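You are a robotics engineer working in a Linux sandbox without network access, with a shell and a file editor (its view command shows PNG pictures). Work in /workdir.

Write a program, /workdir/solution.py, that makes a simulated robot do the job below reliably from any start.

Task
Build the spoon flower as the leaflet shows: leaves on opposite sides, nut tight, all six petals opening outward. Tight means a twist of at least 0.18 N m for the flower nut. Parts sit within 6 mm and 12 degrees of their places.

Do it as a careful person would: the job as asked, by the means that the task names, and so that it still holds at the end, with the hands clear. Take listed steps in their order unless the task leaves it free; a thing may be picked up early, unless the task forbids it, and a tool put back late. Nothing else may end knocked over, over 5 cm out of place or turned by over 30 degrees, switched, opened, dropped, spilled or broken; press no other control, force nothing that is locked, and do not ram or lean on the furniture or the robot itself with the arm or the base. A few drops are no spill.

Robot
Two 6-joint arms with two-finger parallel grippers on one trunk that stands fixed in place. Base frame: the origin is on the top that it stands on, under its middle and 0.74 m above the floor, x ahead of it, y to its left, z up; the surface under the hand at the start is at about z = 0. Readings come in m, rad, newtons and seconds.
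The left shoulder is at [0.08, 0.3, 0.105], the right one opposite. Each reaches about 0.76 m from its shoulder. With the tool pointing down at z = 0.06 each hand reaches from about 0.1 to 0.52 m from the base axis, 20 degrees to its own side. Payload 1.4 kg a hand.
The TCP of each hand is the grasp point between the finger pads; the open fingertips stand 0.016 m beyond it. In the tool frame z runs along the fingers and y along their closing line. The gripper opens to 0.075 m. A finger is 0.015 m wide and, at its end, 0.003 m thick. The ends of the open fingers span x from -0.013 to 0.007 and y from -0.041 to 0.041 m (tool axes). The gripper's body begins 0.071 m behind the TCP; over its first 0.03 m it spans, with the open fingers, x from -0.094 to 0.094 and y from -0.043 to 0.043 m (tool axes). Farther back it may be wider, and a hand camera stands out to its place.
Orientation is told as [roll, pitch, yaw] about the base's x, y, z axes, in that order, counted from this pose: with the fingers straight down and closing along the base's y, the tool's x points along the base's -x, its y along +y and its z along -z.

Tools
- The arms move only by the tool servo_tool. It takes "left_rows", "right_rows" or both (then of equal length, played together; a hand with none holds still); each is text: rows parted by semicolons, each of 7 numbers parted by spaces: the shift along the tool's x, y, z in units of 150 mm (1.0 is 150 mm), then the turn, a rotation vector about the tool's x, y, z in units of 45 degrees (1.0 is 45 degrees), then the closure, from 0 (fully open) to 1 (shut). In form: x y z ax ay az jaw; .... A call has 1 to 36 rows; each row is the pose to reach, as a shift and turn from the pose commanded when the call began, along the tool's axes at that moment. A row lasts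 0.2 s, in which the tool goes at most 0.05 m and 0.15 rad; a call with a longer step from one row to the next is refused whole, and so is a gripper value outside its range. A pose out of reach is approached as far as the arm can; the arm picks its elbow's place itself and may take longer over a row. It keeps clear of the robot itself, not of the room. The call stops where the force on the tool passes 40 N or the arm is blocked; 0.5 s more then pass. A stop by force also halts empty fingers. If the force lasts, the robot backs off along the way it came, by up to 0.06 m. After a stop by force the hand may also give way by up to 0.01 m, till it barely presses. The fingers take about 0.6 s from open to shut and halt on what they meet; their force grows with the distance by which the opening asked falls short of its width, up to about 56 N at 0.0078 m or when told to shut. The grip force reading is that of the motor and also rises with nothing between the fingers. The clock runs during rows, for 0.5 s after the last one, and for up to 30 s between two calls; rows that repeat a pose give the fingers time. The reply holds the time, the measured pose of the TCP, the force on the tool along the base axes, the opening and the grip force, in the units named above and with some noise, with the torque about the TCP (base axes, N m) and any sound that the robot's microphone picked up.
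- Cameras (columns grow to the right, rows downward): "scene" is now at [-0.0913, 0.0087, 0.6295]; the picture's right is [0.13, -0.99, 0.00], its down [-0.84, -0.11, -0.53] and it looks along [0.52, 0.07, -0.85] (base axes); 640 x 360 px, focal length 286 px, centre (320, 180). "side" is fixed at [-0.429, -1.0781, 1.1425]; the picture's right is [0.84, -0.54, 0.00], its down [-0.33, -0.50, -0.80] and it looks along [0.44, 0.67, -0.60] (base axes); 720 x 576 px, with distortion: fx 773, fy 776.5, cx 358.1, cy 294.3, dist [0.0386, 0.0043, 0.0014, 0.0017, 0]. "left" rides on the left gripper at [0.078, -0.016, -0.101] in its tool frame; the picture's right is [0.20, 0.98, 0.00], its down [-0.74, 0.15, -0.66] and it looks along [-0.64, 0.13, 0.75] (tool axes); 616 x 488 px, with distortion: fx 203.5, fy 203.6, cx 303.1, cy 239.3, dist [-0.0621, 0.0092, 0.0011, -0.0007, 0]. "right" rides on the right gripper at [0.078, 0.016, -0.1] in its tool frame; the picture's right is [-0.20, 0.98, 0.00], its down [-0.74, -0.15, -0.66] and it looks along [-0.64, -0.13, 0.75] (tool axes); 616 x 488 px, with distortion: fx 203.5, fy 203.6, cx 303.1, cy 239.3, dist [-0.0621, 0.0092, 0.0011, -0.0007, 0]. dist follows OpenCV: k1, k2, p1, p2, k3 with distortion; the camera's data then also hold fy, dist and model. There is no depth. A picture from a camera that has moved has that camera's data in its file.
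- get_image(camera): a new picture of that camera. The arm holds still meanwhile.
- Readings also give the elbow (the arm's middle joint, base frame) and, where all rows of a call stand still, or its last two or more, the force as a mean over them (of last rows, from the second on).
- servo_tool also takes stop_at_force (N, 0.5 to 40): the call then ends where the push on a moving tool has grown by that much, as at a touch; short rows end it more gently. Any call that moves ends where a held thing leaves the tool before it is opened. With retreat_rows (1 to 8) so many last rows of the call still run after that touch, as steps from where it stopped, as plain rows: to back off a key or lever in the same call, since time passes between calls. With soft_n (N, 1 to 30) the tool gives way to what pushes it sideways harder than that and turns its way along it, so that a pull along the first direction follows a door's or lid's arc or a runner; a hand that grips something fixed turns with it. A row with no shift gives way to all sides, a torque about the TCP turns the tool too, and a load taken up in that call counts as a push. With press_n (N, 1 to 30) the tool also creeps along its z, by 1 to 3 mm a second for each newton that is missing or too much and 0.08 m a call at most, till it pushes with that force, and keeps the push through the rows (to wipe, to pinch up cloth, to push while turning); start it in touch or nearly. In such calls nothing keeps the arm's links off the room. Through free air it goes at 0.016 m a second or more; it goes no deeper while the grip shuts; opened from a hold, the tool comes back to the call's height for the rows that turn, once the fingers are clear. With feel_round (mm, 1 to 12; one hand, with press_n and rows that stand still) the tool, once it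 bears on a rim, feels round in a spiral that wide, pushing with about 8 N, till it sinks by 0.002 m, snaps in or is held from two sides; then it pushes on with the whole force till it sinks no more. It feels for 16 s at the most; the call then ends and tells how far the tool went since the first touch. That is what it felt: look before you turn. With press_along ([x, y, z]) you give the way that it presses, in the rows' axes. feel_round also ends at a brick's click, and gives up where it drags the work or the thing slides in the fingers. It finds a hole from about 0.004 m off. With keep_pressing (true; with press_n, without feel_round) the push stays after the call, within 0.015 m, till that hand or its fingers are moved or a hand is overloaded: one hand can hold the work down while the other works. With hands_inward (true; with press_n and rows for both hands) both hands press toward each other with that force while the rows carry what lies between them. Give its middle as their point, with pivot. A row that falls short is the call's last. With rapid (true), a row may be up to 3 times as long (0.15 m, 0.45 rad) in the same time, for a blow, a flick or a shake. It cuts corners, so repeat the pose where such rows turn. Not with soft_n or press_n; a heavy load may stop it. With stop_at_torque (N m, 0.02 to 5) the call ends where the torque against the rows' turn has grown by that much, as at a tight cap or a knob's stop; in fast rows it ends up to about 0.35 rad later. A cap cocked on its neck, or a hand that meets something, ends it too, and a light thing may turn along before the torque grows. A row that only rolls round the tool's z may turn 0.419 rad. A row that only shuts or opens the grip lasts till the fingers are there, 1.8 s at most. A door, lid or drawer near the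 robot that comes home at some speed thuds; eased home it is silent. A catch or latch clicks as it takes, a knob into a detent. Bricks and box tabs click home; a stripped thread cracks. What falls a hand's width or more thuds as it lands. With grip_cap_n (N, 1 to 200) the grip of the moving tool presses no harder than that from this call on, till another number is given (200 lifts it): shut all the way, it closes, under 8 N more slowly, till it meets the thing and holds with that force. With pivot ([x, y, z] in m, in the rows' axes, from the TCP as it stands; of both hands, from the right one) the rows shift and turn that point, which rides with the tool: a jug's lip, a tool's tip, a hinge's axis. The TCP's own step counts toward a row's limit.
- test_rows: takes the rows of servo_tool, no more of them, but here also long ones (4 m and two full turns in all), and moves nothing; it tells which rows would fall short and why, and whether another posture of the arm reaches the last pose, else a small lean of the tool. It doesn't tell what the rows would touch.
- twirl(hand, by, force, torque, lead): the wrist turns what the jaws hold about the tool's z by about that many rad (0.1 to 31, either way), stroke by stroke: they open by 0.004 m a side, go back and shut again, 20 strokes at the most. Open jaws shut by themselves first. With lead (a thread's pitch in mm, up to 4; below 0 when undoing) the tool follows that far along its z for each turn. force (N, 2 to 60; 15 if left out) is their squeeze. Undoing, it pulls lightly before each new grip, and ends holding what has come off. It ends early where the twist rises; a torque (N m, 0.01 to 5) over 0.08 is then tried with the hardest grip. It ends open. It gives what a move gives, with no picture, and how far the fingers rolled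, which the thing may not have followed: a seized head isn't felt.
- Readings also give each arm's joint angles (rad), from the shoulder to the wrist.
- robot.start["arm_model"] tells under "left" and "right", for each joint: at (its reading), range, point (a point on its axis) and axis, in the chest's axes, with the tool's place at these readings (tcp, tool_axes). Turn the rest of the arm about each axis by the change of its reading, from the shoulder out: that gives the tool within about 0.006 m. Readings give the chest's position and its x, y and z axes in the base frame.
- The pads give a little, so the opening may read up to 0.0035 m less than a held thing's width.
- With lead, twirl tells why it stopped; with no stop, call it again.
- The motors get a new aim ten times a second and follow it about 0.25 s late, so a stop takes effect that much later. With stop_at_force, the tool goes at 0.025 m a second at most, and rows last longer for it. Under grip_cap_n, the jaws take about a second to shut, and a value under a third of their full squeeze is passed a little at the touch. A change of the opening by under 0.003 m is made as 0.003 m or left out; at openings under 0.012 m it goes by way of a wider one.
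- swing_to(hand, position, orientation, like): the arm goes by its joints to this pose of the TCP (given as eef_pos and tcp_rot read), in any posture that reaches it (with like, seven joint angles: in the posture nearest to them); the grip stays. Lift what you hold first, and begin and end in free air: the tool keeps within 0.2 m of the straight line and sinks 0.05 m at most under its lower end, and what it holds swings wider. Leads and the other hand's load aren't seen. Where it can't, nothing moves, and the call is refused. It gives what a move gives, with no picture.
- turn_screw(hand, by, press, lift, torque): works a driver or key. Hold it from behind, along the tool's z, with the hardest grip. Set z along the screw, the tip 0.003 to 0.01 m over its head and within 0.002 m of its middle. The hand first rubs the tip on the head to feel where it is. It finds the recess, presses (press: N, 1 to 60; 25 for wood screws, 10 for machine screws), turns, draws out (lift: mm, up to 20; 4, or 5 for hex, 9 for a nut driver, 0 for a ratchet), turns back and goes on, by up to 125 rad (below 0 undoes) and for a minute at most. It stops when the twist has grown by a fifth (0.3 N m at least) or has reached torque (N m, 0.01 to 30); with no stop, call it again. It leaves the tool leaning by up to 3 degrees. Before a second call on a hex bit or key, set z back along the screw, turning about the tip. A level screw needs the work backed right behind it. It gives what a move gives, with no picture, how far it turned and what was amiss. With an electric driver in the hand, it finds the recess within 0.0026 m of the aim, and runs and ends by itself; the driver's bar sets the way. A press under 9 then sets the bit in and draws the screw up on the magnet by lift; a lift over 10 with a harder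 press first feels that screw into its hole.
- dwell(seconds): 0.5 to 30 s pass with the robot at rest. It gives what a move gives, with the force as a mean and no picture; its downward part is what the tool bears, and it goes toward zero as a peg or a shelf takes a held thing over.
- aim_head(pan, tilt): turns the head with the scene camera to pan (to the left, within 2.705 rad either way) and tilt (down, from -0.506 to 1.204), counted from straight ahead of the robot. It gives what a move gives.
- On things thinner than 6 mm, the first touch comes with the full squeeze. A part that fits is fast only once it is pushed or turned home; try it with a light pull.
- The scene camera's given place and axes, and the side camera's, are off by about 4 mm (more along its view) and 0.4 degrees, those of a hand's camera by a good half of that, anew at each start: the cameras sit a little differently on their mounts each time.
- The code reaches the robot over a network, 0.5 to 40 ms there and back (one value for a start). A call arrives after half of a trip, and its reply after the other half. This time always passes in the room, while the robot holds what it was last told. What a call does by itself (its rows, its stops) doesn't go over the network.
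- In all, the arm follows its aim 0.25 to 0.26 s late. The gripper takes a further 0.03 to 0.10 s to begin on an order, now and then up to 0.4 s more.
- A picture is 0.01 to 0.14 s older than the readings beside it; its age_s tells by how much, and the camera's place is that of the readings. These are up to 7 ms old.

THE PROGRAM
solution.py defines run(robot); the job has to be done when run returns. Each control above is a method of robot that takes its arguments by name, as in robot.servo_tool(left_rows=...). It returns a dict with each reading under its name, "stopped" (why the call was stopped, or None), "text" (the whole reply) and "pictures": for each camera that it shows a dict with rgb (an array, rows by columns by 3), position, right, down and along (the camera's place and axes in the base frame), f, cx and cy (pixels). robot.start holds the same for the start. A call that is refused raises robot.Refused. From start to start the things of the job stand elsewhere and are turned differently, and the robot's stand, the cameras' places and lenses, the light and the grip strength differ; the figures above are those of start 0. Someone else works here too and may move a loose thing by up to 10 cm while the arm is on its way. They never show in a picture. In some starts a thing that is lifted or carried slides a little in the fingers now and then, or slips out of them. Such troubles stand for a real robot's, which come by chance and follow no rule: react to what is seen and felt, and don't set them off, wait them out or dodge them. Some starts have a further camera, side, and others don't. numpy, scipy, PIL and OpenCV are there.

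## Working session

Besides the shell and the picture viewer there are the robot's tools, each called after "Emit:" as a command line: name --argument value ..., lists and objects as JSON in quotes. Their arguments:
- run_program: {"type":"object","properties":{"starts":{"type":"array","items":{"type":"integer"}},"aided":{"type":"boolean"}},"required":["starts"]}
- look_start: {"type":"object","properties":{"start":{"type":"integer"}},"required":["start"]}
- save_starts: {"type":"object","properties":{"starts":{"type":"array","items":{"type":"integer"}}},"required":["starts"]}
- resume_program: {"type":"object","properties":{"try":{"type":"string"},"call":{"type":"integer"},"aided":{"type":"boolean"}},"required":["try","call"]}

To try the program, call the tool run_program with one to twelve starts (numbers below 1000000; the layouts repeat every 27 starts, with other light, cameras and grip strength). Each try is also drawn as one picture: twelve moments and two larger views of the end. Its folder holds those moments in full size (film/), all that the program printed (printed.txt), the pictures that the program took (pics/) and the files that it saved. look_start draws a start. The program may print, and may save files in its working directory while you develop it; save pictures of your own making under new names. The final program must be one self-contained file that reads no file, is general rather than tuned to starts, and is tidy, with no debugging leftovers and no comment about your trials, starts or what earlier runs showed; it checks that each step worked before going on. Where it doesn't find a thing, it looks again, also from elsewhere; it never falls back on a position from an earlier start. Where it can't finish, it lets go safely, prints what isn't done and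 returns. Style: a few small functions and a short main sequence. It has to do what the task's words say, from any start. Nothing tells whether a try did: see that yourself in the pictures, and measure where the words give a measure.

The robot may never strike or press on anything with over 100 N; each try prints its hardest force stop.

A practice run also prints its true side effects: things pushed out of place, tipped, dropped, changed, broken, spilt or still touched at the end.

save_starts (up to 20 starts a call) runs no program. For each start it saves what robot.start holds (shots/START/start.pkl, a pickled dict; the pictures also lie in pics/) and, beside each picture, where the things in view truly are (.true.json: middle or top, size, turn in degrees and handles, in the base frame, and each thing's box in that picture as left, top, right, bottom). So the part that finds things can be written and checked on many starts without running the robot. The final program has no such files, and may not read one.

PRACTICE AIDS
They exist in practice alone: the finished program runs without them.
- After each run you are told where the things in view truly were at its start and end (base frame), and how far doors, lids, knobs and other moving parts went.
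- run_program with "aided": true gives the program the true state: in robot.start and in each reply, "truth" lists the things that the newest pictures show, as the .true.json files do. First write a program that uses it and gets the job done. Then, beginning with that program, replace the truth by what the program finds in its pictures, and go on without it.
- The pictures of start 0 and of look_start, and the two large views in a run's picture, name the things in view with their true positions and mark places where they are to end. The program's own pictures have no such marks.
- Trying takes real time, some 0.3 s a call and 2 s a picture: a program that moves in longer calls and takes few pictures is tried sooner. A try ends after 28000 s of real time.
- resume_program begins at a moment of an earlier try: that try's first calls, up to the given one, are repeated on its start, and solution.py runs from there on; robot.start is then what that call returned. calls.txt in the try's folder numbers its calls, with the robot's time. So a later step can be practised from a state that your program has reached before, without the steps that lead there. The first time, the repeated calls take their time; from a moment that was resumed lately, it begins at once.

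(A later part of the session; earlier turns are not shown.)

```bash
cd /workdir; cat src/i_find.py src/j_survey.py
```

```text
# ---------------------------------------------------------------- finding things in pictures

# Colours, as two channels less those of the bench.
COLOURS = {"bench": (0, 0), "wood": (0.34, 0.75), "green": (-0.65, 0.15), "orange": (0.8, 0.95), "yellow": (0.35, 1.5),
           "steel": (-0.07, -0.22), "slate": (-0.15, -0.48)}
# Each kind of thing: its colour and the pitches in which it can lie.
KINDS = {"stand": ("slate", [0]), "stem board": ("wood", [0]), "petal board": ("wood", [0]),
         "holder": ("steel", [0, 180]), "petal": ("steel", [58, -130]), "leaf": ("green", [20, -160]),
         "sleeve": ("green", [0, 90]), "disc": ("orange", [0]), "nut": ("yellow", [0, 93, 180])}
# Turns that leave a part's outline much the same.
TWINS = {kind: [frame @ turn(axis, np.pi) @ inv(frame) for axis in "xyz"] for kind, frame in BOWLS.items()}
TWINS["holder"] = turn("z", np.array([15, 30, 45]) * DEG)
PITCH = 3 * MM


def grid(x, y, z, pitch):
    return np.stack(np.meshgrid(*[np.arange(a, b + pitch / 2, pitch) for a, b in (x, y, z)], indexing="ij"), -1)


def bench_tone(views, cells):
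    """The tone in which these pictures mostly show the cells."""
    tone = np.vstack([sample(tones(view), view.project(cells))[view.shows(view.project(cells))] for view in views])
    usual = np.median(tone, 0)
    for share in 0.6, 0.4, 0.3, 0.2, 0.2:
        usual = tone[np.argsort((abs(tone - usual) / [0.5, 0.1, 0.15]).max(1))[:int(len(tone) * share) + 1]].mean(0)
    return usual


def colours(tone):
    """The number of each pixel's colour."""
    label = norm(tone[:, :, None, 1:] - np.float32(list(COLOURS.values())), axis=-1).argmin(-1).astype(np.uint8)
    for ground, scale in (0, [0.3, 9, 9]), (1, [9, 9, 0.2]):    # steel mirrors the bench and the wood, but not quite
        odd = np.zeros(label.shape)
        for width in 9, 2, 1, 1:
            bare = np.float32((label == ground) & (odd < width))
            usual = cv2.blur(bare[..., None] * tone, (91, 91)) / (cv2.blur(bare, (91, 91))[..., None] + 1e-3)
            odd = norm((tone - usual) / np.float32(scale), axis=-1)
        label[(label == ground) & (odd > 1)] = list(COLOURS).index("steel")
    return label


def vote(view, cells, labels):
    """The label that the view sees at each cell, and how much its vote weighs."""
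    pixels = view.project(cells)
    return sample(labels, pixels.round()), view.shows(pixels) / np.maximum(norm(cells - view.eye, axis=-1), 0.25) ** 3


class Votes:
    """For each small cell above the bench, the share of the cameras that see it in each colour."""

    def __init__(self, views, end):
        self.cells = grid((-0.05, 0.7), (end - 0.9, end + 0.03), (0, 0.06), PITCH).astype(np.float32)
        self.share = np.zeros((len(COLOURS),) + self.cells.shape[:-1], np.float32)
        self.weight, self.views = np.full_like(self.share[0], 10), []
        cells = self.cells[30:180:3, 50:-10:3, 0]
        self.bench = {arm: bench_tone([view for view in views if view.arm is arm], cells) for arm in {v.arm for v in views}}
        for view in views:
            self.add(view)

    def add(self, view):
        self.views.append(view)
        view.colours = colours(tones(view) - self.bench[view.arm])
        for row, cells in enumerate(self.cells.reshape(len(self.cells), -1, 3)):
            seen, weight = (each.reshape(self.weight.shape[1:]) for each in vote(view, cells, view.colours))
            self.weight[row] += weight
            self.share[:, row] += (np.equal.outer(range(len(COLOURS)), seen) - self.share[:, row]) * (weight / self.weight[row])

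    def at(self, colour, points):
        index = np.moveaxis((points - self.cells[0, 0, 0]) / PITCH, -1, 0)
        return ndimage.map_coordinates(self.share[list(COLOURS).index(colour)], index, order=1, mode="nearest")

    def peaks(self, kind, count):
        """Places where the kind's colour stands out in a patch of about its size."""
        size = np.sort(np.ptp(SHAPES[kind].points, axis=0))[0 if kind == "stand" else 1] / PITCH / 3.5
        share = self.share[list(COLOURS).index(KINDS[kind][0])]
        patch = ndimage.gaussian_filter(share, (size, size, 1)) - ndimage.gaussian_filter(share, (2 * size, 2 * size, 1))
        top = patch.max(2)
        i, j = np.nonzero((top == ndimage.maximum_filter(top, int(2 * size) + 1)) & (top > 0.025))
        return self.cells[i, j, patch[i, j].argmax(1)][np.argsort(-top[i, j])[:count]].astype(float)

    def nearest(self, point):
        return sorted((v for v in self.views if v.shows(v.project(point))), key=lambda v: norm(v.eye - point))[:8]


@functools.cache
def probes(kind, pitch):
    """The pose of a thing that lies at the origin in that pitch, points just inside its outline and others just outside."""
    lying = np.eye(4) if kind in FIXTURES else resting(kind, pitch)
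    skin = apply(lying, SHAPES[kind].skin)
    skin = skin[skin[:, 2] < (0.021 if kind == "stand" else 1)]
    width, seen = np.ptp(skin[:, 1]), skin[RNG.integers(len(skin), size=9000)]
    step = unit(RNG.normal(size=seen.shape) * [1, 1, 0]) * RNG.uniform(6 * MM, 6 * MM + width / 5, (len(seen), 1))
    outside = cKDTree(skin[:, :2]).query((seen + step)[:, :2])[0] > 4 * MM
    return lying, seen[outside][:150], (seen + step)[outside][:150]


def guess(votes, kind, pitch, place, yaw):
    """The pose near that place and yaw that best suits the votes, and how well it does."""
    colour, (lying, inside, outside) = KINDS[kind][0], probes(kind, pitch)
    size = np.ptp(inside[:, :2], axis=0).max()
    tries = RNG.uniform(-1, 1, (300, 4)) * [size / 5, size / 5, 8 * MM, np.pi / 2] + [*place[:2], 5 * MM, yaw]
    for scale in 0.7, 0.4, 0.2, 0.1, 0:
        tries[:, 2] = tries[:, 2].clip(0, 11 * MM * (size < 0.1))
        T = shift(*tries[:, :3].T) @ turn("z", tries[:, 3])
        merit = (votes.at(colour, apply(T, inside)) - votes.at(colour, apply(T, outside))).mean(1)
        order = np.argsort(-merit)
        tries = tries[order[:20]].repeat(8, 0) + RNG.normal(0, scale, (160, 4)) * [size / 12, size / 12, 8 * MM, 0.4]
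    return T[order[0]] @ lying, merit[order[0]]


def examine(votes, kind, place, earlier=(), rounds=1):
    """The part of that kind that best suits the pictures of that place. Its score is the share of its edges that they show."""
    shape, (colour, pitches), views = SHAPES[kind], KINDS[kind], votes.nearest(place)

    def best_of(poses, reaches=(5, 4, 3, 2, 2, 1.5)):
        return best_fit(shape, poses, views, [8 * MM] * 3 + [10 * DEG] * 3, reaches, loose=1.2 * MM, colour=colour)

    guesses = [guess(votes, kind, pitch, place, yaw) for pitch in pitches for yaw in (0, np.pi)]
    guesses = [T for T, merit in guesses if merit > 0.15]
    if len(views) < 2 or not guesses:
        return Part(kind, shift(*place), 0)
    T, met = best_of(guesses, (10, 8, 6, 6, 4, 3, 2, 2, 1.5))
    for _ in range(rounds if met.mean() > 0.28 else 0):
        T, met = best_of([T, *earlier] + [T @ twin for twin in TWINS.get(kind, ())])
        jolts = RNG.normal(size=(3, 6)) * np.repeat([1.5 * MM, 5 * DEG], 3)
        T, met = best_of([T] + [T @ shift(*shape.middle) @ twist(jolt) @ shift(*-shape.middle) for jolt in jolts])
    return Part(kind, T, met.mean())


def clutter(views, things, end):
    """Points on all else that stands on the bench: columns as high as most cameras see something unknown."""
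    cells = grid((0.13, 0.73), (end - 0.9, end - 0.04), (0, 0.28), 2 * PITCH).astype(np.float32)
    known = np.vstack([apply(thing.T, thing.shape.skin) for thing in things])
    against, votes = np.zeros((2,) + cells.shape[:-1], np.float32)
    for view in views:
        printed = norm(np.gradient(tones(view)[..., 0]), axis=0) > 0.04
        unknown = cv2.morphologyEx(np.uint8(printed | (view.colours > 0)), cv2.MORPH_CLOSE, np.ones((13, 13)))
        covered = np.zeros_like(unknown)
        for thing in things:
            for solid in thing.shape.solids:
                pixels = view.project(apply(thing.T, solid.points))
                cv2.fillConvexPoly(covered, cv2.convexHull(pixels.astype(np.int32)), 1)
        seen, weight = vote(view, cells, unknown & ~cv2.dilate(covered, np.ones((7, 7))))
        against, votes = against + weight * (1 - seen), votes + weight
    filled = np.minimum.accumulate(against <= 0.3 * votes, -1)
    filled &= filled[..., 2:3] & (cKDTree(known[:, :2]).query(cells[..., :1, :2])[0] > 0.01)
    return cells[filled & ~ndimage.binary_erosion(filled)].astype(float)
# ---------------------------------------------------------------- looking over the bench

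def bench_end(view):
    """The y of the bench's left end."""
    cells = grid((-0.05, 0.5), (-0.2, 1.1), (0, 0), 4 * MM)[:, :, 0]
    pixels = view.project(cells)
    tone, shown = sample(tones(view), pixels), view.shows(pixels)
    usual = np.median(tone[shown & (abs(cells) < 0.2).all(-1)], 0)
    bare = shown & (abs(tone - usual) < [0.55, 0.1, 0.15]).all(-1)
    label = cv2.connectedComponents(bare.astype(np.uint8))[1]
    bare &= np.bincount(label.ravel())[label] > 400
    return cells[0, np.flatnonzero(bare.sum(0) > 8)[-1], 1]


def wake(world):
    """Lifts both hands and finds the bench's end."""
    for arm in world.arms:
        arm.travel([FOLDED + [arm.q[0], 0, 0, 0, 0, 0]])
    world.robot.aim_head(pan=0.4, tilt=1.05)
    world.end = bench_end(world.look())
    world.limits[1, 1] = world.end + 0.045


def outlooks(arm, points, distances, rises):
    """Random hand poses in reach, and their cameras, that look down on one of the points from those distances and slopes."""
    def draw(low, high):
        return RNG.uniform(low, high, 30000)

    camera = (shift(*RNG.choice(points, 30000).T) @ turn("z", draw(-np.pi, np.pi)) @ turn("y", np.arccos(-draw(*rises)))
              @ shift(z=-np.exp(draw(*np.log(distances)))) @ turn("z", draw(-np.pi, np.pi))
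              @ turn("x", draw(-0.3, 0.7)) @ turn("y", draw(-0.7, 0.7)))
    camera = camera[slack(arm.joints(camera @ inv(arm.mount()))) > 0.12]
    return camera @ inv(arm.mount()), camera


def in_sight(arm, cameras, targets, margin):
    """Which targets lie in the picture of each camera pose, by that margin beside the arm's own hand."""
    P = apply(inv(cameras), targets)
    shown = (abs(P[..., :2]) + 2 * margin < [1.3, 1.05] * P[..., 2:]).all(-1)
    for solid in hand_solids(arm.gap):
        shown[shown] = ~solid.hides(arm.mount()[:3, 3], apply(arm.mount(), P[shown]), margin)
    return shown


def lookouts(world, arm, targets, count, covered):
    """Hand poses that show the targets from near by, above all those that are little covered so far."""
    hand, camera = outlooks(arm, targets, (0.2, 0.42), (0.7, 1))
    q, eye = arm.joints(hand), camera[:, :3, 3]
    good = np.flatnonzero((camera[:, 2, 2] < -0.55) & (abs(eye[:, 2] - 0.27) < 0.09) & (hand[:, 2, 3] > 0.16))[:2500]
    good = good[world.space(arm).clearance(q[good], arm.gap) > 15 * MM]
    q, hand, eye = q[good], hand[good], eye[good, None]
    worth = in_sight(arm, camera[good], targets, 5 * MM) * eye[..., 2] / np.maximum(norm(targets - eye, axis=-1), 0.28) ** 5
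    chosen = []
    for _ in range(count if len(good) else 0):
        best = np.log(20 + covered + worth).sum(1).argmax()
        chosen.append(best)
        covered += worth[best]
        worth[norm(eye - eye[best], axis=(1, 2)) < 0.08] *= 0.2
    return hand[sorted(chosen, key=lambda i: q[i, 5])]


def tour(world):
    """Pictures of the work place by both hands' cameras. The hands keep above all that may stand there."""
    targets = grid((0.02, 0.62), (world.end - 0.76, world.end), (0, 0), 0.05).reshape(-1, 3)
    for arm in world.arms:
        world.park(arm)
    top = world.stand.shape.points[:, 2].max() + 6 * MM
    world.clutter = np.vstack([world.clutter, grid((0.26, 0.54), (-0.8, 1), (top, top), 0.01).reshape(-1, 3),
                               grid((0.54, 0.8), (-0.8, 1), (0.2, 0.28), 0.01).reshape(-1, 3)])
    views, covered = [], np.zeros(len(targets))
    for arm, count in (world.right, 10), (world.left, 14):
        for T in lookouts(world, arm, targets, count, covered):
            with contextlib.suppress(Failed):
                world.move(arm, T)
                views.append(world.look(arm))
        world.park(arm)
    return views


def viewpoint(space, point, eyes, rises, size):
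    """The hand pose from which the camera adds most to what these eyes tell of a thing of that size at the point.
    It looks down at a slope between the rises. Returns the doubt that is left and the pose."""
    def told(eye):
        ray = unit(point - eye)
        return (np.eye(3) - ray[:, :, None] * ray[:, None]) / np.maximum(norm(point - eye, axis=1), 0.1 + size)[:, None, None] ** 2

    arm = space.arm
    hand, camera = outlooks(arm, [point], (0.09 + size, 0.5), rises)
    good = in_sight(arm, camera, point, 20 * MM)[:, 0]
    hand, eye = hand[good], camera[good, :3, 3]
    doubt = np.trace(inv(told(np.reshape(eyes, (-1, 3))).sum(0) + told(eye) + 5 * np.eye(3)), axis1=1, axis2=2)
    for some in np.array_split(np.argsort(doubt), 1 + len(doubt) // 100):
        sight = point + unit(eye[some] - point)[:, None] * np.arange(size, 0.09 + size, 2 * MM)[:, None]
        some = some[space.tree.query(sight)[0].min(1) > 3 * MM]
        for i in some[space.clearance(arm.joints(hand[some]), arm.gap) > 10 * MM]:
            if apart(np.c_[np.linspace(point, eye[i], 60), np.zeros(60)], space.other) > 3 * MM:
                return doubt[i], hand[i]
    return np.inf, None


def look_closer(world, point, count, rises, size, used=()):
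    """Near pictures of a point from different sides, and from others than those already used."""
    views = []
    for _ in range(count):
        eyes = [view.eye for view in [*used, *views]]
        doubt, T, arm = min(((*viewpoint(world.space(arm, alone=True), point, eyes, rises, size), arm) for arm in world.arms),
                            key=first)
        with contextlib.suppress(Failed):
            if T is not None:
                world.move(arm, T)
                if apart(np.c_[np.linspace(point, (T @ arm.mount())[:3, 3], 30), np.full(30, size)], world.space(arm).other) < 0:
                    world.park(world.other(arm))
                views.append(world.look(arm))
    return views


def find_fixtures(world, views):
    """Finds the stand and the boards, and by them the errors of the arms."""
    votes, things = Votes(views, world.end), []
    for kind in FIXTURES:
        places = [p for p in votes.peaks(kind, 8) if all(norm((p - thing.middle)[:2]) > 0.1 for thing in things)]
        T, merit = max((guess(votes, kind, 0, p, 0) for p in places), key=lambda each: each[1], default=(None, 0))
        if merit < 0.15:
            raise Failed(f"the {kind} is not in sight")
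        things.append(Part(kind, T))
    calibrate(world.arms, views, things, (50, 40, 30, 24, 18, 12, 8, 6, 4, 3, 2, 2))
    for board in things[1:]:
        ways = [board.T, board.T @ turn("z", np.pi)]
        board.T = max(ways, key=lambda T: sum(evidence(board.shape, T, view, 2)[2].sum() for view in views))
    return things


def find_parts(world, votes, kind, count, earlier):
    """Adds the parts of a kind to the world; doubtful ones are looked at again from near by."""
    def is_new(part):
        alike = [apply(p.T, p.shape.skin) for p in world.parts if p.kind == "stand" or KINDS[p.kind][0] == KINDS[kind][0]]
        skin = apply(part.T, part.shape.skin)
        return (cKDTree(np.vstack(alike)).query(skin)[0] < 4 * MM).mean() < 0.35 and -6 * MM < skin[:, 2].min() < 0.03

    places = votes.peaks(kind, 2 * count + 6)
    guesses = [examine(votes, kind, p, [T for T in earlier if norm(apply(T, SHAPES[kind].middle) - p) < 0.025]) for p in places]
    for part in sorted(guesses, key=lambda each: -each.score):
        if len(world.loose(kind)) < count and part.score > 0.3 and is_new(part):
            if part.score < 0.66:
                for view in look_closer(world, part.middle, 2, (0.55, 1), 0.04):
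                    votes.add(view)
                part = examine(votes, kind, part.middle, [part.T], 2)
            if part.score > 0.4 and is_new(part):
                world.parts.append(part)


def flats(stand, views):
    """How far the stem's flats are turned in the stand's frame, by the steps in tone across the stem."""
    turns, cells = np.arange(-30, 30) * DEG, grid((0, 0), (-7 * MM, 7 * MM), (0.135, 0.166), 0.1 * MM)[0]
    merit = np.zeros(len(turns))
    for view in views:
        eye = apply(inv(stand), view.eye)[0]
        strip = sample(tones(view), view.project(apply(stand @ turn("z", heading(eye)), cells)))
        step = np.sqrt(np.median(norm(np.gradient(ndimage.uniform_filter1d(strip, 30, 1), axis=0), axis=-1), 1))
        step -= ndimage.gaussian_filter1d(step, 8)
        angles = wrap(turns - heading(eye), np.pi / 3)[:, None] + np.array([-90, -30, 30, 90]) * DEG
        corners = np.sin(angles) / (1 / (4.65 * MM) - np.cos(angles) / norm(eye[:2]))
        alone = np.minimum(np.diff(corners, prepend=-1), np.diff(corners, append=1)).clip(max=MM) / (2 * MM) + 0.5
        shifts = np.linspace(-MM, MM, 21)[:, None, None]
        merit += (alone * np.interp(corners + shifts, cells[:, 0, 1], step)).sum(-1).max(0)
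    return turns[merit.argmax()]


def by_leaves(stand, votes):
    """How far the stand is turned in its frame, by where the pictures show its leaves."""
    turns, skin = np.arange(-180, 180, 2) * DEG, stand.shape.skin
    blades = skin[(norm(skin[:, :2], axis=1) > 0.035) & (abs(skin[:, 2] - 0.1) < 0.055)][::20]
    points = apply(stand.T @ turn("z", turns), blades)
    seen = [vote(view, points, view.colours) for view in votes.views]
    return turns[sum(weight * (label == list(COLOURS).index("green")) for label, weight in seen).sum(1).argmax()]


def level(part):
    """Takes a part that seems nearly to lie as it would on level ground to do just that."""
    up = turn("y", pitch_of(part) * DEG)[2, :3]
    lean = np.cross(up, part.T[2, :3])
    if norm(lean) * np.ptp(part.shape.points, axis=0).max() < 4 * MM:
        part.T = part.T @ shift(*part.shape.middle) @ twist(np.r_[0, 0, 0, lean]) @ shift(*-part.shape.middle)


def survey(world):
    """Looks over the bench and finds the stand, the loose parts and all that is in the way."""
    stand, views = world.stand, tour(world)
    things = find_fixtures(world, views)
    votes = Votes(views, world.end)
    stand.T = shift(*things[0].T[:2, 3]) @ turn("z", heading(stand.T[:3, 0]))
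    if LEAF in world.built:
        stand.T = stand.T @ turn("z", by_leaves(stand, votes))
    earlier, world.parts = world.parts, [stand] + things[1:]
    world.clutter = clutter(views, world.parts, world.end)
    world.limits[0, 2] = 0.045          # till the loose parts are known, the hands keep above them
    kinds = [STEPS[step][0] for step in world.to_do()]
    for kind in "holder", "petal", "leaf", "sleeve", "disc", "nut":
        if kind in kinds:
            find_parts(world, votes, kind, kinds.count(kind), [part.T for part in earlier if part.kind == kind])
    near = look_closer(world, apply(stand.T, [0, 0, 0.16])[0], 4, (0.1, 0.6), 0.035 if HOLDER in world.built else 0.012)
    world.limits[0, 2] = -1
    calibrate(world.arms, votes.views + near, world.parts, (12, 10, 8, 6, 4, 3, 2, 2, 1.5))
    for part in world.parts[len(FIXTURES):]:
        level(part)
    yaw = heading(stand.T[:3, 0])
    if LEAF not in world.built:
        yaw = wrap(yaw + flats(stand.T, near) + np.pi / 2, np.pi / 3) - np.pi / 2
    stand.T = shift(*stand.T[:3, 3]) @ turn("z", yaw)
    world.clutter = clutter(views, world.parts, world.end)
```

```bash
cd /workdir; cat src/k_pick.py src/l_mount.py src/m_main.py
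```

```text
# ---------------------------------------------------------------- picking parts up

FORCE, UP, BACK = 40, shift(z=LIFT), shift(z=-LIFT)


def check_hold(arm, part):
    if not -4.5 * MM < arm.gap - part.width < 2.5 * MM:
        raise Failed(f"the {part.kind} is not in the {arm.side} hand as it should be")


def close_on(world, arm, part, pose, width):
    """From close by, looks whether the part is still there, and shuts the hand on it in that pose."""
    start, giver = arm.pose, part.arm
    arm.settle(start, 1.5 * MM)
    screens = [(hand_solids(giver.gap), giver.pose)] if giver else []
    spread = [3 * MM] * 3 + [3 * DEG] * 3 if giver else [4 * MM, 4 * MM, 1.5 * MM, 1e-4, 1e-4, 8 * DEG]
    views, frame = [world.look(arm)], shift(*part.middle)
    T, met = max((fit(part.shape, part.T, views, spread, reaches + (4, 3, 2, 2, 1.5), screens, frame=frame)
                  for reaches in ((), (14, 8))), key=lambda each: each[1].mean())
    if met.mean() < 0.25:
        raise Failed(f"the {part.kind} is no longer where it was")
    goal = T @ pose
    near = shift(*unit((start - part.T @ pose)[:3, 3]) * 9 * MM) @ goal
    arm.glide(start, near, 4 * MM)
    arm.settle(near, 1.2 * MM, 5)
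    arm.glide(near, goal)
    if norm((arm.pose - goal)[:3, 3]) > 2 * MM:
        arm.settle(goal, 2 * MM, 4)
    x, _, z = (inv(arm.pose) @ goal)[:3, 3]
    arm.grip(0, FORCE)
    part.arm, part.hold, part.width = arm, shift(x, 0, z) @ inv(pose), width
    check_hold(arm, part)


def take(world, arm, part, choice):
    """Picks a part off the bench with the best of these grasps."""
    goal = part.T @ choice.poses[0]
    world.open(arm, choice.width + SPARE)
    world.make_room(arm, goal)
    world.move(arm, UP @ goal)
    arm.settle(UP @ goal, 1.5 * MM)
    close_on(world, arm, part, choice.poses[0], choice.width)
    arm.glide(arm.pose, shift(z=0.045) @ goal, 8 * MM)
    check_hold(arm, part)


def put(world, arm, place):
    """Sets the part that the arm holds down in that pose."""
    part = world.held(arm)
    goal = shift(z=0.5 * MM) @ place @ inv(part.hold)
    world.make_room(arm, goal)
    world.move(arm, UP @ goal)
    arm.settle(UP @ goal, 1.5 * MM)
    arm.glide(UP @ goal, goal, 3 * MM)
    part.arm, part.T = None, shift(*(arm.pose - goal)[:2, 3]) @ place
    arm.grip(part.width + SPARE)
    arm.glide(goal, UP @ goal, 8 * MM)


def relocate(world, part, taker, wanted):
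    helper, choice, place = better_place(world, part, taker, wanted)
    take(world, helper, part, choice)
    put(world, helper, place)


def pick_up(world, arm, part, wanted):
    """Picks a part up with one of the wanted grasps; if need be, it is first put in a better place."""
    for _ in range(3):
        choice = to_pick(world.space(arm, [part], alone=True), part.T, wanted, MM)
        if len(choice.poses):
            return take(world, arm, part, choice)
        relocate(world, part, arm, wanted)
    raise Failed(f"the {part.kind} cannot be picked up as it has to be")


@functools.cache
def offers():
    """Easy poses of the right hand between the two arms."""
    q = RNG.uniform(LOW, HIGH, (400000, 6))
    poses = forward("right", q[slack(q) > 15 * DEG])
    return poses[(abs(poses[:, :3, 3] - [0.28, 0, 0.21]) < [0.17, 0.3, 0.13]).all(1)]


def beside(pose, width, wanted):
    """The wanted grasps that the left hand can take while the right one holds the part in that pose."""
    left, right = hand_balls("left", wanted.width + SPARE), hand_balls("right", width + SPARE)
    for balls in left, right:
        balls[2 * len(FINGER_BALLS):, 3] += 6 * MM
    room = apart(carry(wanted.poses, left), carry(pose, right)) - 3 * MM
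    reached = (slack(backward("left", offers()[:300, None] @ inv(pose) @ wanted.poses)) > 15 * DEG).mean(0)
    return wanted.rated(np.minimum(room, (reached - 0.015) * 0.1), 0)


def meeting(world, part, wanted):
    """The pose in which the right hand is to hold the part out, and the grasp with which the left one takes it."""
    wanted = beside(inv(part.hold), part.width, wanted)
    T, which = RNG.choice(offers(), 20000) @ part.hold, RNG.integers(len(wanted.poses), size=20000)
    hands = [(world.right, T @ inv(part.hold), part.width + SPARE), (world.left, T @ wanted.poses[which], wanted.width + SPARE)]
    good = np.flatnonzero(slack(world.left.joints(hands[1][1])) > 10 * DEG)[:500]
    room, bodies = [], []
    for arm, poses, gap in hands:
        stations = [(poses[good], gap), (poses[good] @ BACK, gap)]
        room.append(room_along(world.space(arm, [part], alone=True), stations))
        balls = np.concatenate([each for poses, _ in stations for each in body(arm, arm.joints(poses), gap)], 1)
        bodies.append(balls[:, balls[0, :, 3] > 0.012])
    room = np.min(room + [apart(*bodies) - 10 * MM], 0)
    if room.max() < 2 * MM:
        raise Failed(f"no room to hand the {part.kind} over")
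    best = good[(np.minimum(room, 12 * MM) + wanted.merit[which[good]] - T[good, 2, 3] / 50 - (room < 2 * MM)).argmax()]
    return T[best], wanted.poses[which[best]]


def hand_over(world, part, wanted):
    """Passes a part from the right hand to the left one."""
    left, right = world.arms
    T, pose = meeting(world, part, wanted)
    world.open(left, wanted.width + SPARE)
    giving, gap = T @ inv(part.hold), part.width + SPARE
    world.move(right, giving)
    right.settle(giving, 1.5 * MM)
    part.T = right.pose @ part.hold
    world.follow(left, left.joints(part.T @ pose @ BACK))
    left.settle(part.T @ pose @ BACK, 1.5 * MM)
    close_on(world, left, part, pose, wanted.width)
    right.grip(gap)
    right.glide(giving, giving @ BACK, 6 * MM)


def inspect(world, part):
    """Shows the part in the left hand to the right camera from several sides, to learn how it lies between the pads."""
    left, right = world.arms
    mirror = np.diag([1, -1, 1, 1])
    poses = RNG.choice(mirror @ offers() @ mirror, 400)
    middles = apply(poses @ part.hold, part.shape.middle)[:, 0]
    room = world.space(left, alone=True).clearance(left.joints(poses), left.gap, part.load())
    pose = poses[(5 * np.minimum(room, 0.03) - norm(middles - [0.25, -0.1, 0.08], axis=1)).argmax()]
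    world.move(left, pose)
    left.settle(pose, 1)
    views, T = [world.look(left)], left.pose @ part.hold
    for _ in range(3):
        post = viewpoint(world.space(right), apply(T, part.shape.middle)[0], [view.eye for view in views], (0.2, 1), 0.04)[1]
        with contextlib.suppress(Blocked):
            if post is not None:
                world.follow(right, right.joints(post))
                views.append(world.look(right))
    T, met = search(part.shape, T, views, [2 * MM] * 3 + [6 * DEG] * 3, (8, 5, 5, 4, 3, 2, 2, 1.5, 1.5),
                    [(hand_solids(left.gap), left.pose)], frame=left.pose @ PAD)
    if met.mean() < 0.35:
        raise Failed(f"the {part.kind} is not seen in the left hand")
    part.hold = inv(left.pose) @ T


@functools.lru_cache(8)
def first_grasp(world, kind, pitch, wanted):
    """The arm that is to pick a part up, and its grasps: the left one if it can at once hold it as wanted."""
    choice = from_above(kind, pitch, wanted)
    if len(choice.poses):
        return world.left, choice
    choice = from_above(kind, pitch, grasps(kind, False)[0])
    fitting = np.array([beside(pose, choice.width, wanted).best for pose in choice.poses]).clip(min=-1)
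    return world.right, choice.rated(fitting - fitting.max(initial=-0.5) + 4 * MM, 0)


def fetch(world, kind, wishes):
    """Gets the handiest part of that kind into the left hand, held as in one of the wishes."""
    plans = []
    for part in world.loose(kind):
        spaces, movable = {arm: world.space(arm, [part], alone=True) for arm in world.arms}, ease(world, part)
        for wanted in wishes:
            arm, choice = first_grasp(world, kind, pitch_of(part), wanted)
            if len(choice.poses):
                merit = max(to_pick(spaces[arm], part.T, choice, MM).best, movable - 0.05, -1) + wanted.best
                plans.append((merit - 0.06 * (arm is world.right), part, wanted, arm, choice))
    if not plans:
        raise Failed(f"there is no {kind} that can be taken")
    _, part, wanted, arm, choice = max(plans, key=first)
    pick_up(world, arm, part, choice)
    if arm is world.right:
        hand_over(world, part, wanted)
    return part


def put_away(world, arm):
    """Sets down what the arm still holds, wherever there is room."""
    part = world.held(arm)
    space, held = world.space(arm, alone=True), Grasps(inv(part.hold)[None], np.zeros(1), part.width)
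    for place in free_places(space, part.kind, KINDS[part.kind][1]):
        if to_pick(space, place, held, 1.5 * MM).best > -1:
            return put(world, arm, place)
    raise Failed(f"no place for the {part.kind}")
# ---------------------------------------------------------------- mounting parts

STEM_TOP, SOCKET_TOP = 189 * MM, 170 * MM
TURNS = {"sleeve": 18, "leaf": 1, "holder": 6, "disc": 18, "nut": 18, "petal": 1}    # in how many ways each part fits
NUT_RUN, STROKE = 7 * MM, 90 * DEG     # how far the nut runs down the thread, and how far one stroke turns it
TWEAKS = (shift(*np.r_[np.zeros((1, 3)), ring(1.2 * MM, 0, 6), ring(2 * MM, 0, 4, 0.5)].T)
          @ turn("z", np.array([0, 4, -4, 8, -8, 12, -12, 2, -2, 6, -6]) * DEG))
TWIST = 0.22                           # N m; 0.18 counts as tight


def at_height(world, T, height):
    """The same poses at that height over the stand's foot."""
    return shift(z=world.stand.T[2, 3] + height - T[..., 2, 3]) @ T


def rim_of(world, kind, seat):
    """The pose in which a part first meets the stem or its socket."""
    return at_height(world, seat, SOCKET_TOP if kind == "petal" else STEM_TOP)


def release_gap(kind, width):
    return width + (SPARE / 2 if kind == "petal" else SPARE)


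def room_to_mount(world, space, kind, seats, poses, width):
    """The clearance with which the hand can bring the part to each seat in each grasp, and let go."""
    low = at_height(world, seats, np.maximum(seats[:, 2, 3] - world.stand.T[2, 3], 0.145))[:, None]
    above, gap = shift(z=12 * MM) @ rim_of(world, kind, seats)[:, None], release_gap(kind, width)
    stations = [(low @ poses, gap), (above @ poses, width)] + [(low @ poses @ shift(z=-back), gap) for back in (LIFT / 3, LIFT)]
    return room_along(space, stations)


def wishes_for(world, kind, seats):
    """The families of grasps in which a part can be mounted on one of these seats."""
    space = world.space(world.left, alone=True)
    wishes = [choice.rated(room_to_mount(world, space, kind, seats, choice.poses, choice.width).max(0), 1.5 * MM)
              for choice in grasps(kind)]
    return [wanted for wanted in wishes if len(wanted.poses)]


def choose_sides(world):
    """Takes another pair of the stem's flats for the leaves if the arm cannot bring them to the leaflet's pair."""
    def merit(angle):
        seats = world.seat(LEAF) @ turn("z", np.array([[angle], [angle + np.pi]]))
        return min(4 * MM, *[max([from_above("leaf", 20, wanted).best for wanted in wishes_for(world, "leaf", seat)] + [-1])
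                             for seat in seats])

    world.stand.T = world.stand.T @ turn("z", max([0, 60 * DEG, -60 * DEG], key=merit))


def register(world, view, spot, screens):
    """Shifts the view so that it shows the flower around that spot where it is known to be."""
    stand = world.stand
    piece = stand.shape.near(apply(inv(stand.T), spot)[0], 0.05)
    T, met = max((fit(piece, stand.T, [view], [2 * MM] * 3 + [1e-5] * 3, reaches + (3, 2, 2, 1.5), screens, loose=1e-5)
                  for reaches in ((), (8,))), key=lambda each: each[1].mean())
    view.T = stand.T @ inv(T) @ view.T
    return met.mean()


def lookout_posts(world, part, spot):
    """Poses of the right hand from which it sees, across the left camera's view, the spot where the part is to go in."""
    space, posts = world.space(world.right), []
    eyes = [(world.left.pose @ world.left.mount())[:3, 3]]
    for _ in range(2 if part.kind == "petal" else 1):
        T = viewpoint(space, spot, eyes, (0, 0.85), 8 * MM if part.kind == "petal" else 0.03)[1]
        if T is not None:
            posts.append(T)
            eyes.append((T @ world.right.mount())[:3, 3])
    return posts


def measure(world, part, posts):
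    """Finds the held part's pose against the flower in the same pictures, and from it how the hand holds it."""
    left, right = world.arms
    views = [world.look(left)]
    for post in posts:
        with contextlib.suppress(Blocked):
            if norm(right.pose - post) > 0.1:
                world.follow(right, right.joints(post))
            views.append(world.look(right))
    posts.reverse()
    pad, T, hand = left.pose @ PAD, left.pose @ part.hold, (hand_solids(left.gap), left.pose)
    seen = [register(world, view, T[:3, 3], [hand, (part.shape.solids, T)]) for view in views]
    options = dict(screens=[hand, (world.stand.shape.solids, world.stand.T)], loose=0.25 * MM, frame=pad)
    fine, turns = (5, 4, 3, 2, 2, 1.5, 1.5), np.array([0.01, 1.5 if part.kind == "petal" else 0.01, 0.01]) * DEG
    T, met = fit(part.shape, T, views, np.r_[[2 * MM] * 3, turns], fine, **options)
    if met.mean() < 0.5:        # it may have slid or swung between the pads
        spread = np.r_[4 * MM, 2 * MM, 4 * MM, turns + [0, 5 * DEG, 0]]
        starts = [pad @ turn("y", angle * DEG) @ inv(pad) @ T for angle in (-24, -12, 0, 12, 24)]
        slid = best_fit(part.shape, [fit(part.shape, S, views, spread, (16, 10), **options)[0] for S in starts] + [T],
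                        views, spread, fine, **options)
        T, met = slid if slid[1].mean() > met.mean() + 0.06 else (T, met)
    if max(seen) < 0.3 or met.mean() < 0.3:
        raise Failed(f"the {part.kind} and the flower are not seen where they should be")
    part.hold = inv(left.pose) @ T
    return T


def enter(world, part, seat):
    """Lines the held part up over the stem or its socket, by sight, and starts it in."""
    arm, rim = world.left, rim_of(world, part.kind, seat)
    arm.settle(shift(z=10 * MM) @ rim @ inv(part.hold))
    posts = lookout_posts(world, part, rim[:3, 3] + [0, 0, 5 * MM])
    measure(world, part, posts)
    for offset in np.r_[np.zeros((2, 3)), ring(0.8 * MM, 0, 4), ring(1.4 * MM, 0, 4, np.pi / 4)]:
        above = shift(z=5 * MM) @ rim @ shift(*offset)
        for _ in range(4):
            arm.settle(above @ inv(part.hold), 0.4 * MM, 4)
            if norm((measure(world, part, posts) - above)[:2, 3]) < (0.45 if part.kind == "petal" else 0.7) * MM:
                break
        top = above @ inv(part.hold)
        arm.glide(top, shift(z=-11 * MM) @ top, 1.2 * MM)
        if measure(world, part, posts)[2, 3] < rim[2, 3] - 2.3 * MM:
            return
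        arm.glide(shift(z=-11 * MM) @ top, shift(z=3 * MM) @ top, 3 * MM)
    raise Failed(f"the {part.kind} does not go in")


def lower(world, part, seat):
    """Takes the started part down as far as the hand has room. Where it catches, it is eased, shifted and twisted."""
    arm, last = world.left, world.left.pose
    way = shift(z=np.arange((last @ part.hold - seat)[2, 3].clip(0), -1.5 * MM, -0.5 * MM)) @ seat
    poses, gap = way @ inv(part.hold), release_gap(part.kind, part.width)
    room = room_along(world.space(arm, alone=True), [(poses, gap), (poses @ BACK, gap)])
    count = np.logical_and.accumulate((room > 2 * MM) | (way[:, 2, 3] > 0.145)).sum()
    world.make_room(arm, np.r_[poses[:count], poses[:count] @ BACK])
    stops, tweaks = list(way[:count][::-12]), list(TWEAKS @ inv(part.hold))
    while stops:
        goal = stops[-1] @ tweaks[0]
        arm.glide(last, goal, 1.5 * MM)
        last, lag = goal, (arm.pose - goal)[2, 3]
        if lag < 7 * MM:
            stops.pop()
        elif len(tweaks) > 1:
            del tweaks[0]
            last = shift(z=lag + 2 * MM) @ stops[-1] @ tweaks[0]
            arm.glide(goal, last, 3 * MM)
        else:
            raise Failed(f"the {part.kind} sticks")


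def confirm(world, step, seat):
    """Looks whether the part of a step sits at that seat, if in doubt again from elsewhere, and notes what is seen."""
    kind, stand, views = STEPS[step][0], world.stand, []
    shape, middle = SHAPES[kind], apply(seat, SHAPES[kind].middle)[0]
    for _ in range(2):
        world.record(step, seat)
        fresh = look_closer(world, middle, 2, (0.15, 0.75), 0.035, views)
        world.record(step, None)
        for view in fresh:
            register(world, view, middle, [(shape.solids, seat)])
        views += fresh
        T, met = search(shape, seat, views, [0.5 * MM, 0.5 * MM, MM, 2 * DEG, 2 * DEG, 5 * DEG], (5, 5, 4, 3, 2, 2, 1.5),
                        [(stand.shape.solids, stand.T)])
        if met.mean() > 0.4 and norm((T - seat)[:3, 3]) < 3.5 * MM:
            world.record(step, T if kind == "petal" else seat @ turn("z", heading((inv(seat) @ T)[:3, 0])))
            return True
    return False


def mount(world, step):
    """Fetches the part of a step and puts it on the flower."""
    kind, arm = STEPS[step][0], world.left
    seats = world.seat(step) @ turn("z", np.arange(TURNS[kind]) * 2 * np.pi / TURNS[kind])
    part = fetch(world, kind, wishes_for(world, kind, seats))
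    room = room_to_mount(world, world.space(arm, alone=True), kind, seats, inv(part.hold), part.width)[:, 0]
    bend = abs(arm.joints(seats @ inv(part.hold))[:, 4:]).sum(1)
    seat = seats[(np.minimum(room, 5 * MM) - bend * MM).argmax()]
    above = shift(z=12 * MM) @ rim_of(world, kind, seat)
    world.move(arm, above @ inv(part.hold))
    for last in False, True:
        try:
            enter(world, part, seat)
            lower(world, part, seat)
            break
        except Failed:
            arm.glide(arm.pose, shift(z=(above - arm.pose @ part.hold)[2, 3]) @ arm.pose, 3 * MM)
            if last:
                raise
    pose = arm.pose
    world.parts.remove(part)
    arm.grip(release_gap(kind, part.width))
    arm.glide(pose, pose @ BACK, 5 * MM)
    if not confirm(world, step, seat):
        raise Failed(f"the {kind} is not in its place")


def tighten(world):
    """Runs the nut down with a light grip, stroke by stroke, and then twists it tight with a firm one."""
    def hand(angle, sunk):
        return seat @ shift(z=-sunk) @ turn("z", start - angle) @ shift(z=19 * MM) @ pointing(0, 30 * DEG) @ inv(PAD)

    def swing(angle):
        reached = wrap(heading(hand(0, 0)[:3, 1]) - heading(arm.pose[:3, 1]))
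        arm.wiggle(arm.joints(hand(np.linspace(reached, angle, 12), sunk)), fade=0)

    arm, seat, gap = world.left, world.seat(NUT), grasps("nut")[0].width + SPARE
    start = heading(apply(inv(seat), SHOULDER["left"])[0]) + np.pi + STROKE / 2
    world.open(arm, gap)
    world.park(world.right)
    world.move(arm, hand(STROKE / 2, 0) @ BACK)
    arm.glide(hand(STROKE / 2, 0) @ BACK, hand(STROKE / 2, 0), 4 * MM)
    firm, tight = False, False
    for stroke in range(45):
        sunk = min(stroke * 0.3 * MM, NUT_RUN - MM)
        swing(0)
        angles = np.linspace(0, 0.6 * STROKE, 37) if firm else np.linspace(0, STROKE, 16)
        arm.settle(hand(0, sunk), 1.2 * MM)
        arm.grip(0, 45 if firm else 20)
        try:
            arm.send(arm.joints(hand(angles, sunk + MM * angles / STROKE))[1:], stop_at_torque=TWIST if firm else TWIST / 2)
        except Failed as stop:
            firm, tight = True, firm and "torque" in str(stop)
        arm.grip(gap)
        if tight:
            break
    swing(STROKE / 2)
    arm.glide(hand(STROKE / 2, sunk), hand(STROKE / 2, sunk) @ BACK, 5 * MM)
    world.tight = tight and confirm(world, NUT, shift(z=-NUT_RUN) @ seat)
    holder = world.stand.T @ world.built[HOLDER]
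    if not world.tight:
        world.record(NUT, seat)
        raise Failed("the nut has not come tight on its seat")
    if not confirm(world, HOLDER, holder):
        world.record(HOLDER, holder)
# ---------------------------------------------------------------- the job

def review(world, steps):
    """Looks which of these steps are done."""
    for step in steps:
        confirm(world, step, world.stand.T @ world.built[step] if step in world.built else world.seat(step))


def free_hands(world):
    """Sets down what the hands still hold and draws them back."""
    for arm in world.arms:
        part = world.held(arm)
        if part and arm.gap < 1.2 * MM:
            world.parts.remove(part)
        elif part:
            put_away(world, arm)
    for arm in world.arms:
        world.park(arm)


def build(world):
    """Takes the steps that are left, in the leaflet's order."""
    if LEAF not in world.built:
        choose_sides(world)
    for part in world.parts[len(FIXTURES):]:
        if ease(world, part, later=True) < min(ease(world, part) - MM, -2 * MM):    # the flower would shut it off
            relocate(world, part, world.left, grasps(part.kind)[0])
    for step in range(len(STEPS)):
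        if step not in world.built:
            mount(world, step)
        if step == NUT and not world.tight:
            tighten(world)
    review(world, range(NUT + 1, len(STEPS) - 1))


def run(robot):
    world = World(robot)
    wake(world)
    for attempt in range(10):
        try:
            free_hands(world)
            survey(world)
            review(world, world.to_do()[:attempt > 0])
            build(world)
        except Failed as trouble:
            print(f"Trouble: {trouble}.")
        if not world.to_do():
            break
    with contextlib.suppress(Failed):
        free_hands(world)
    undone = [f"{STEPS[step][0]} (step {step + 1})" for step in world.to_do()] + ["tightening the nut"] * (not world.tight)
    print("Not done: " + ", ".join(undone) if undone else "The flower is built.")
```

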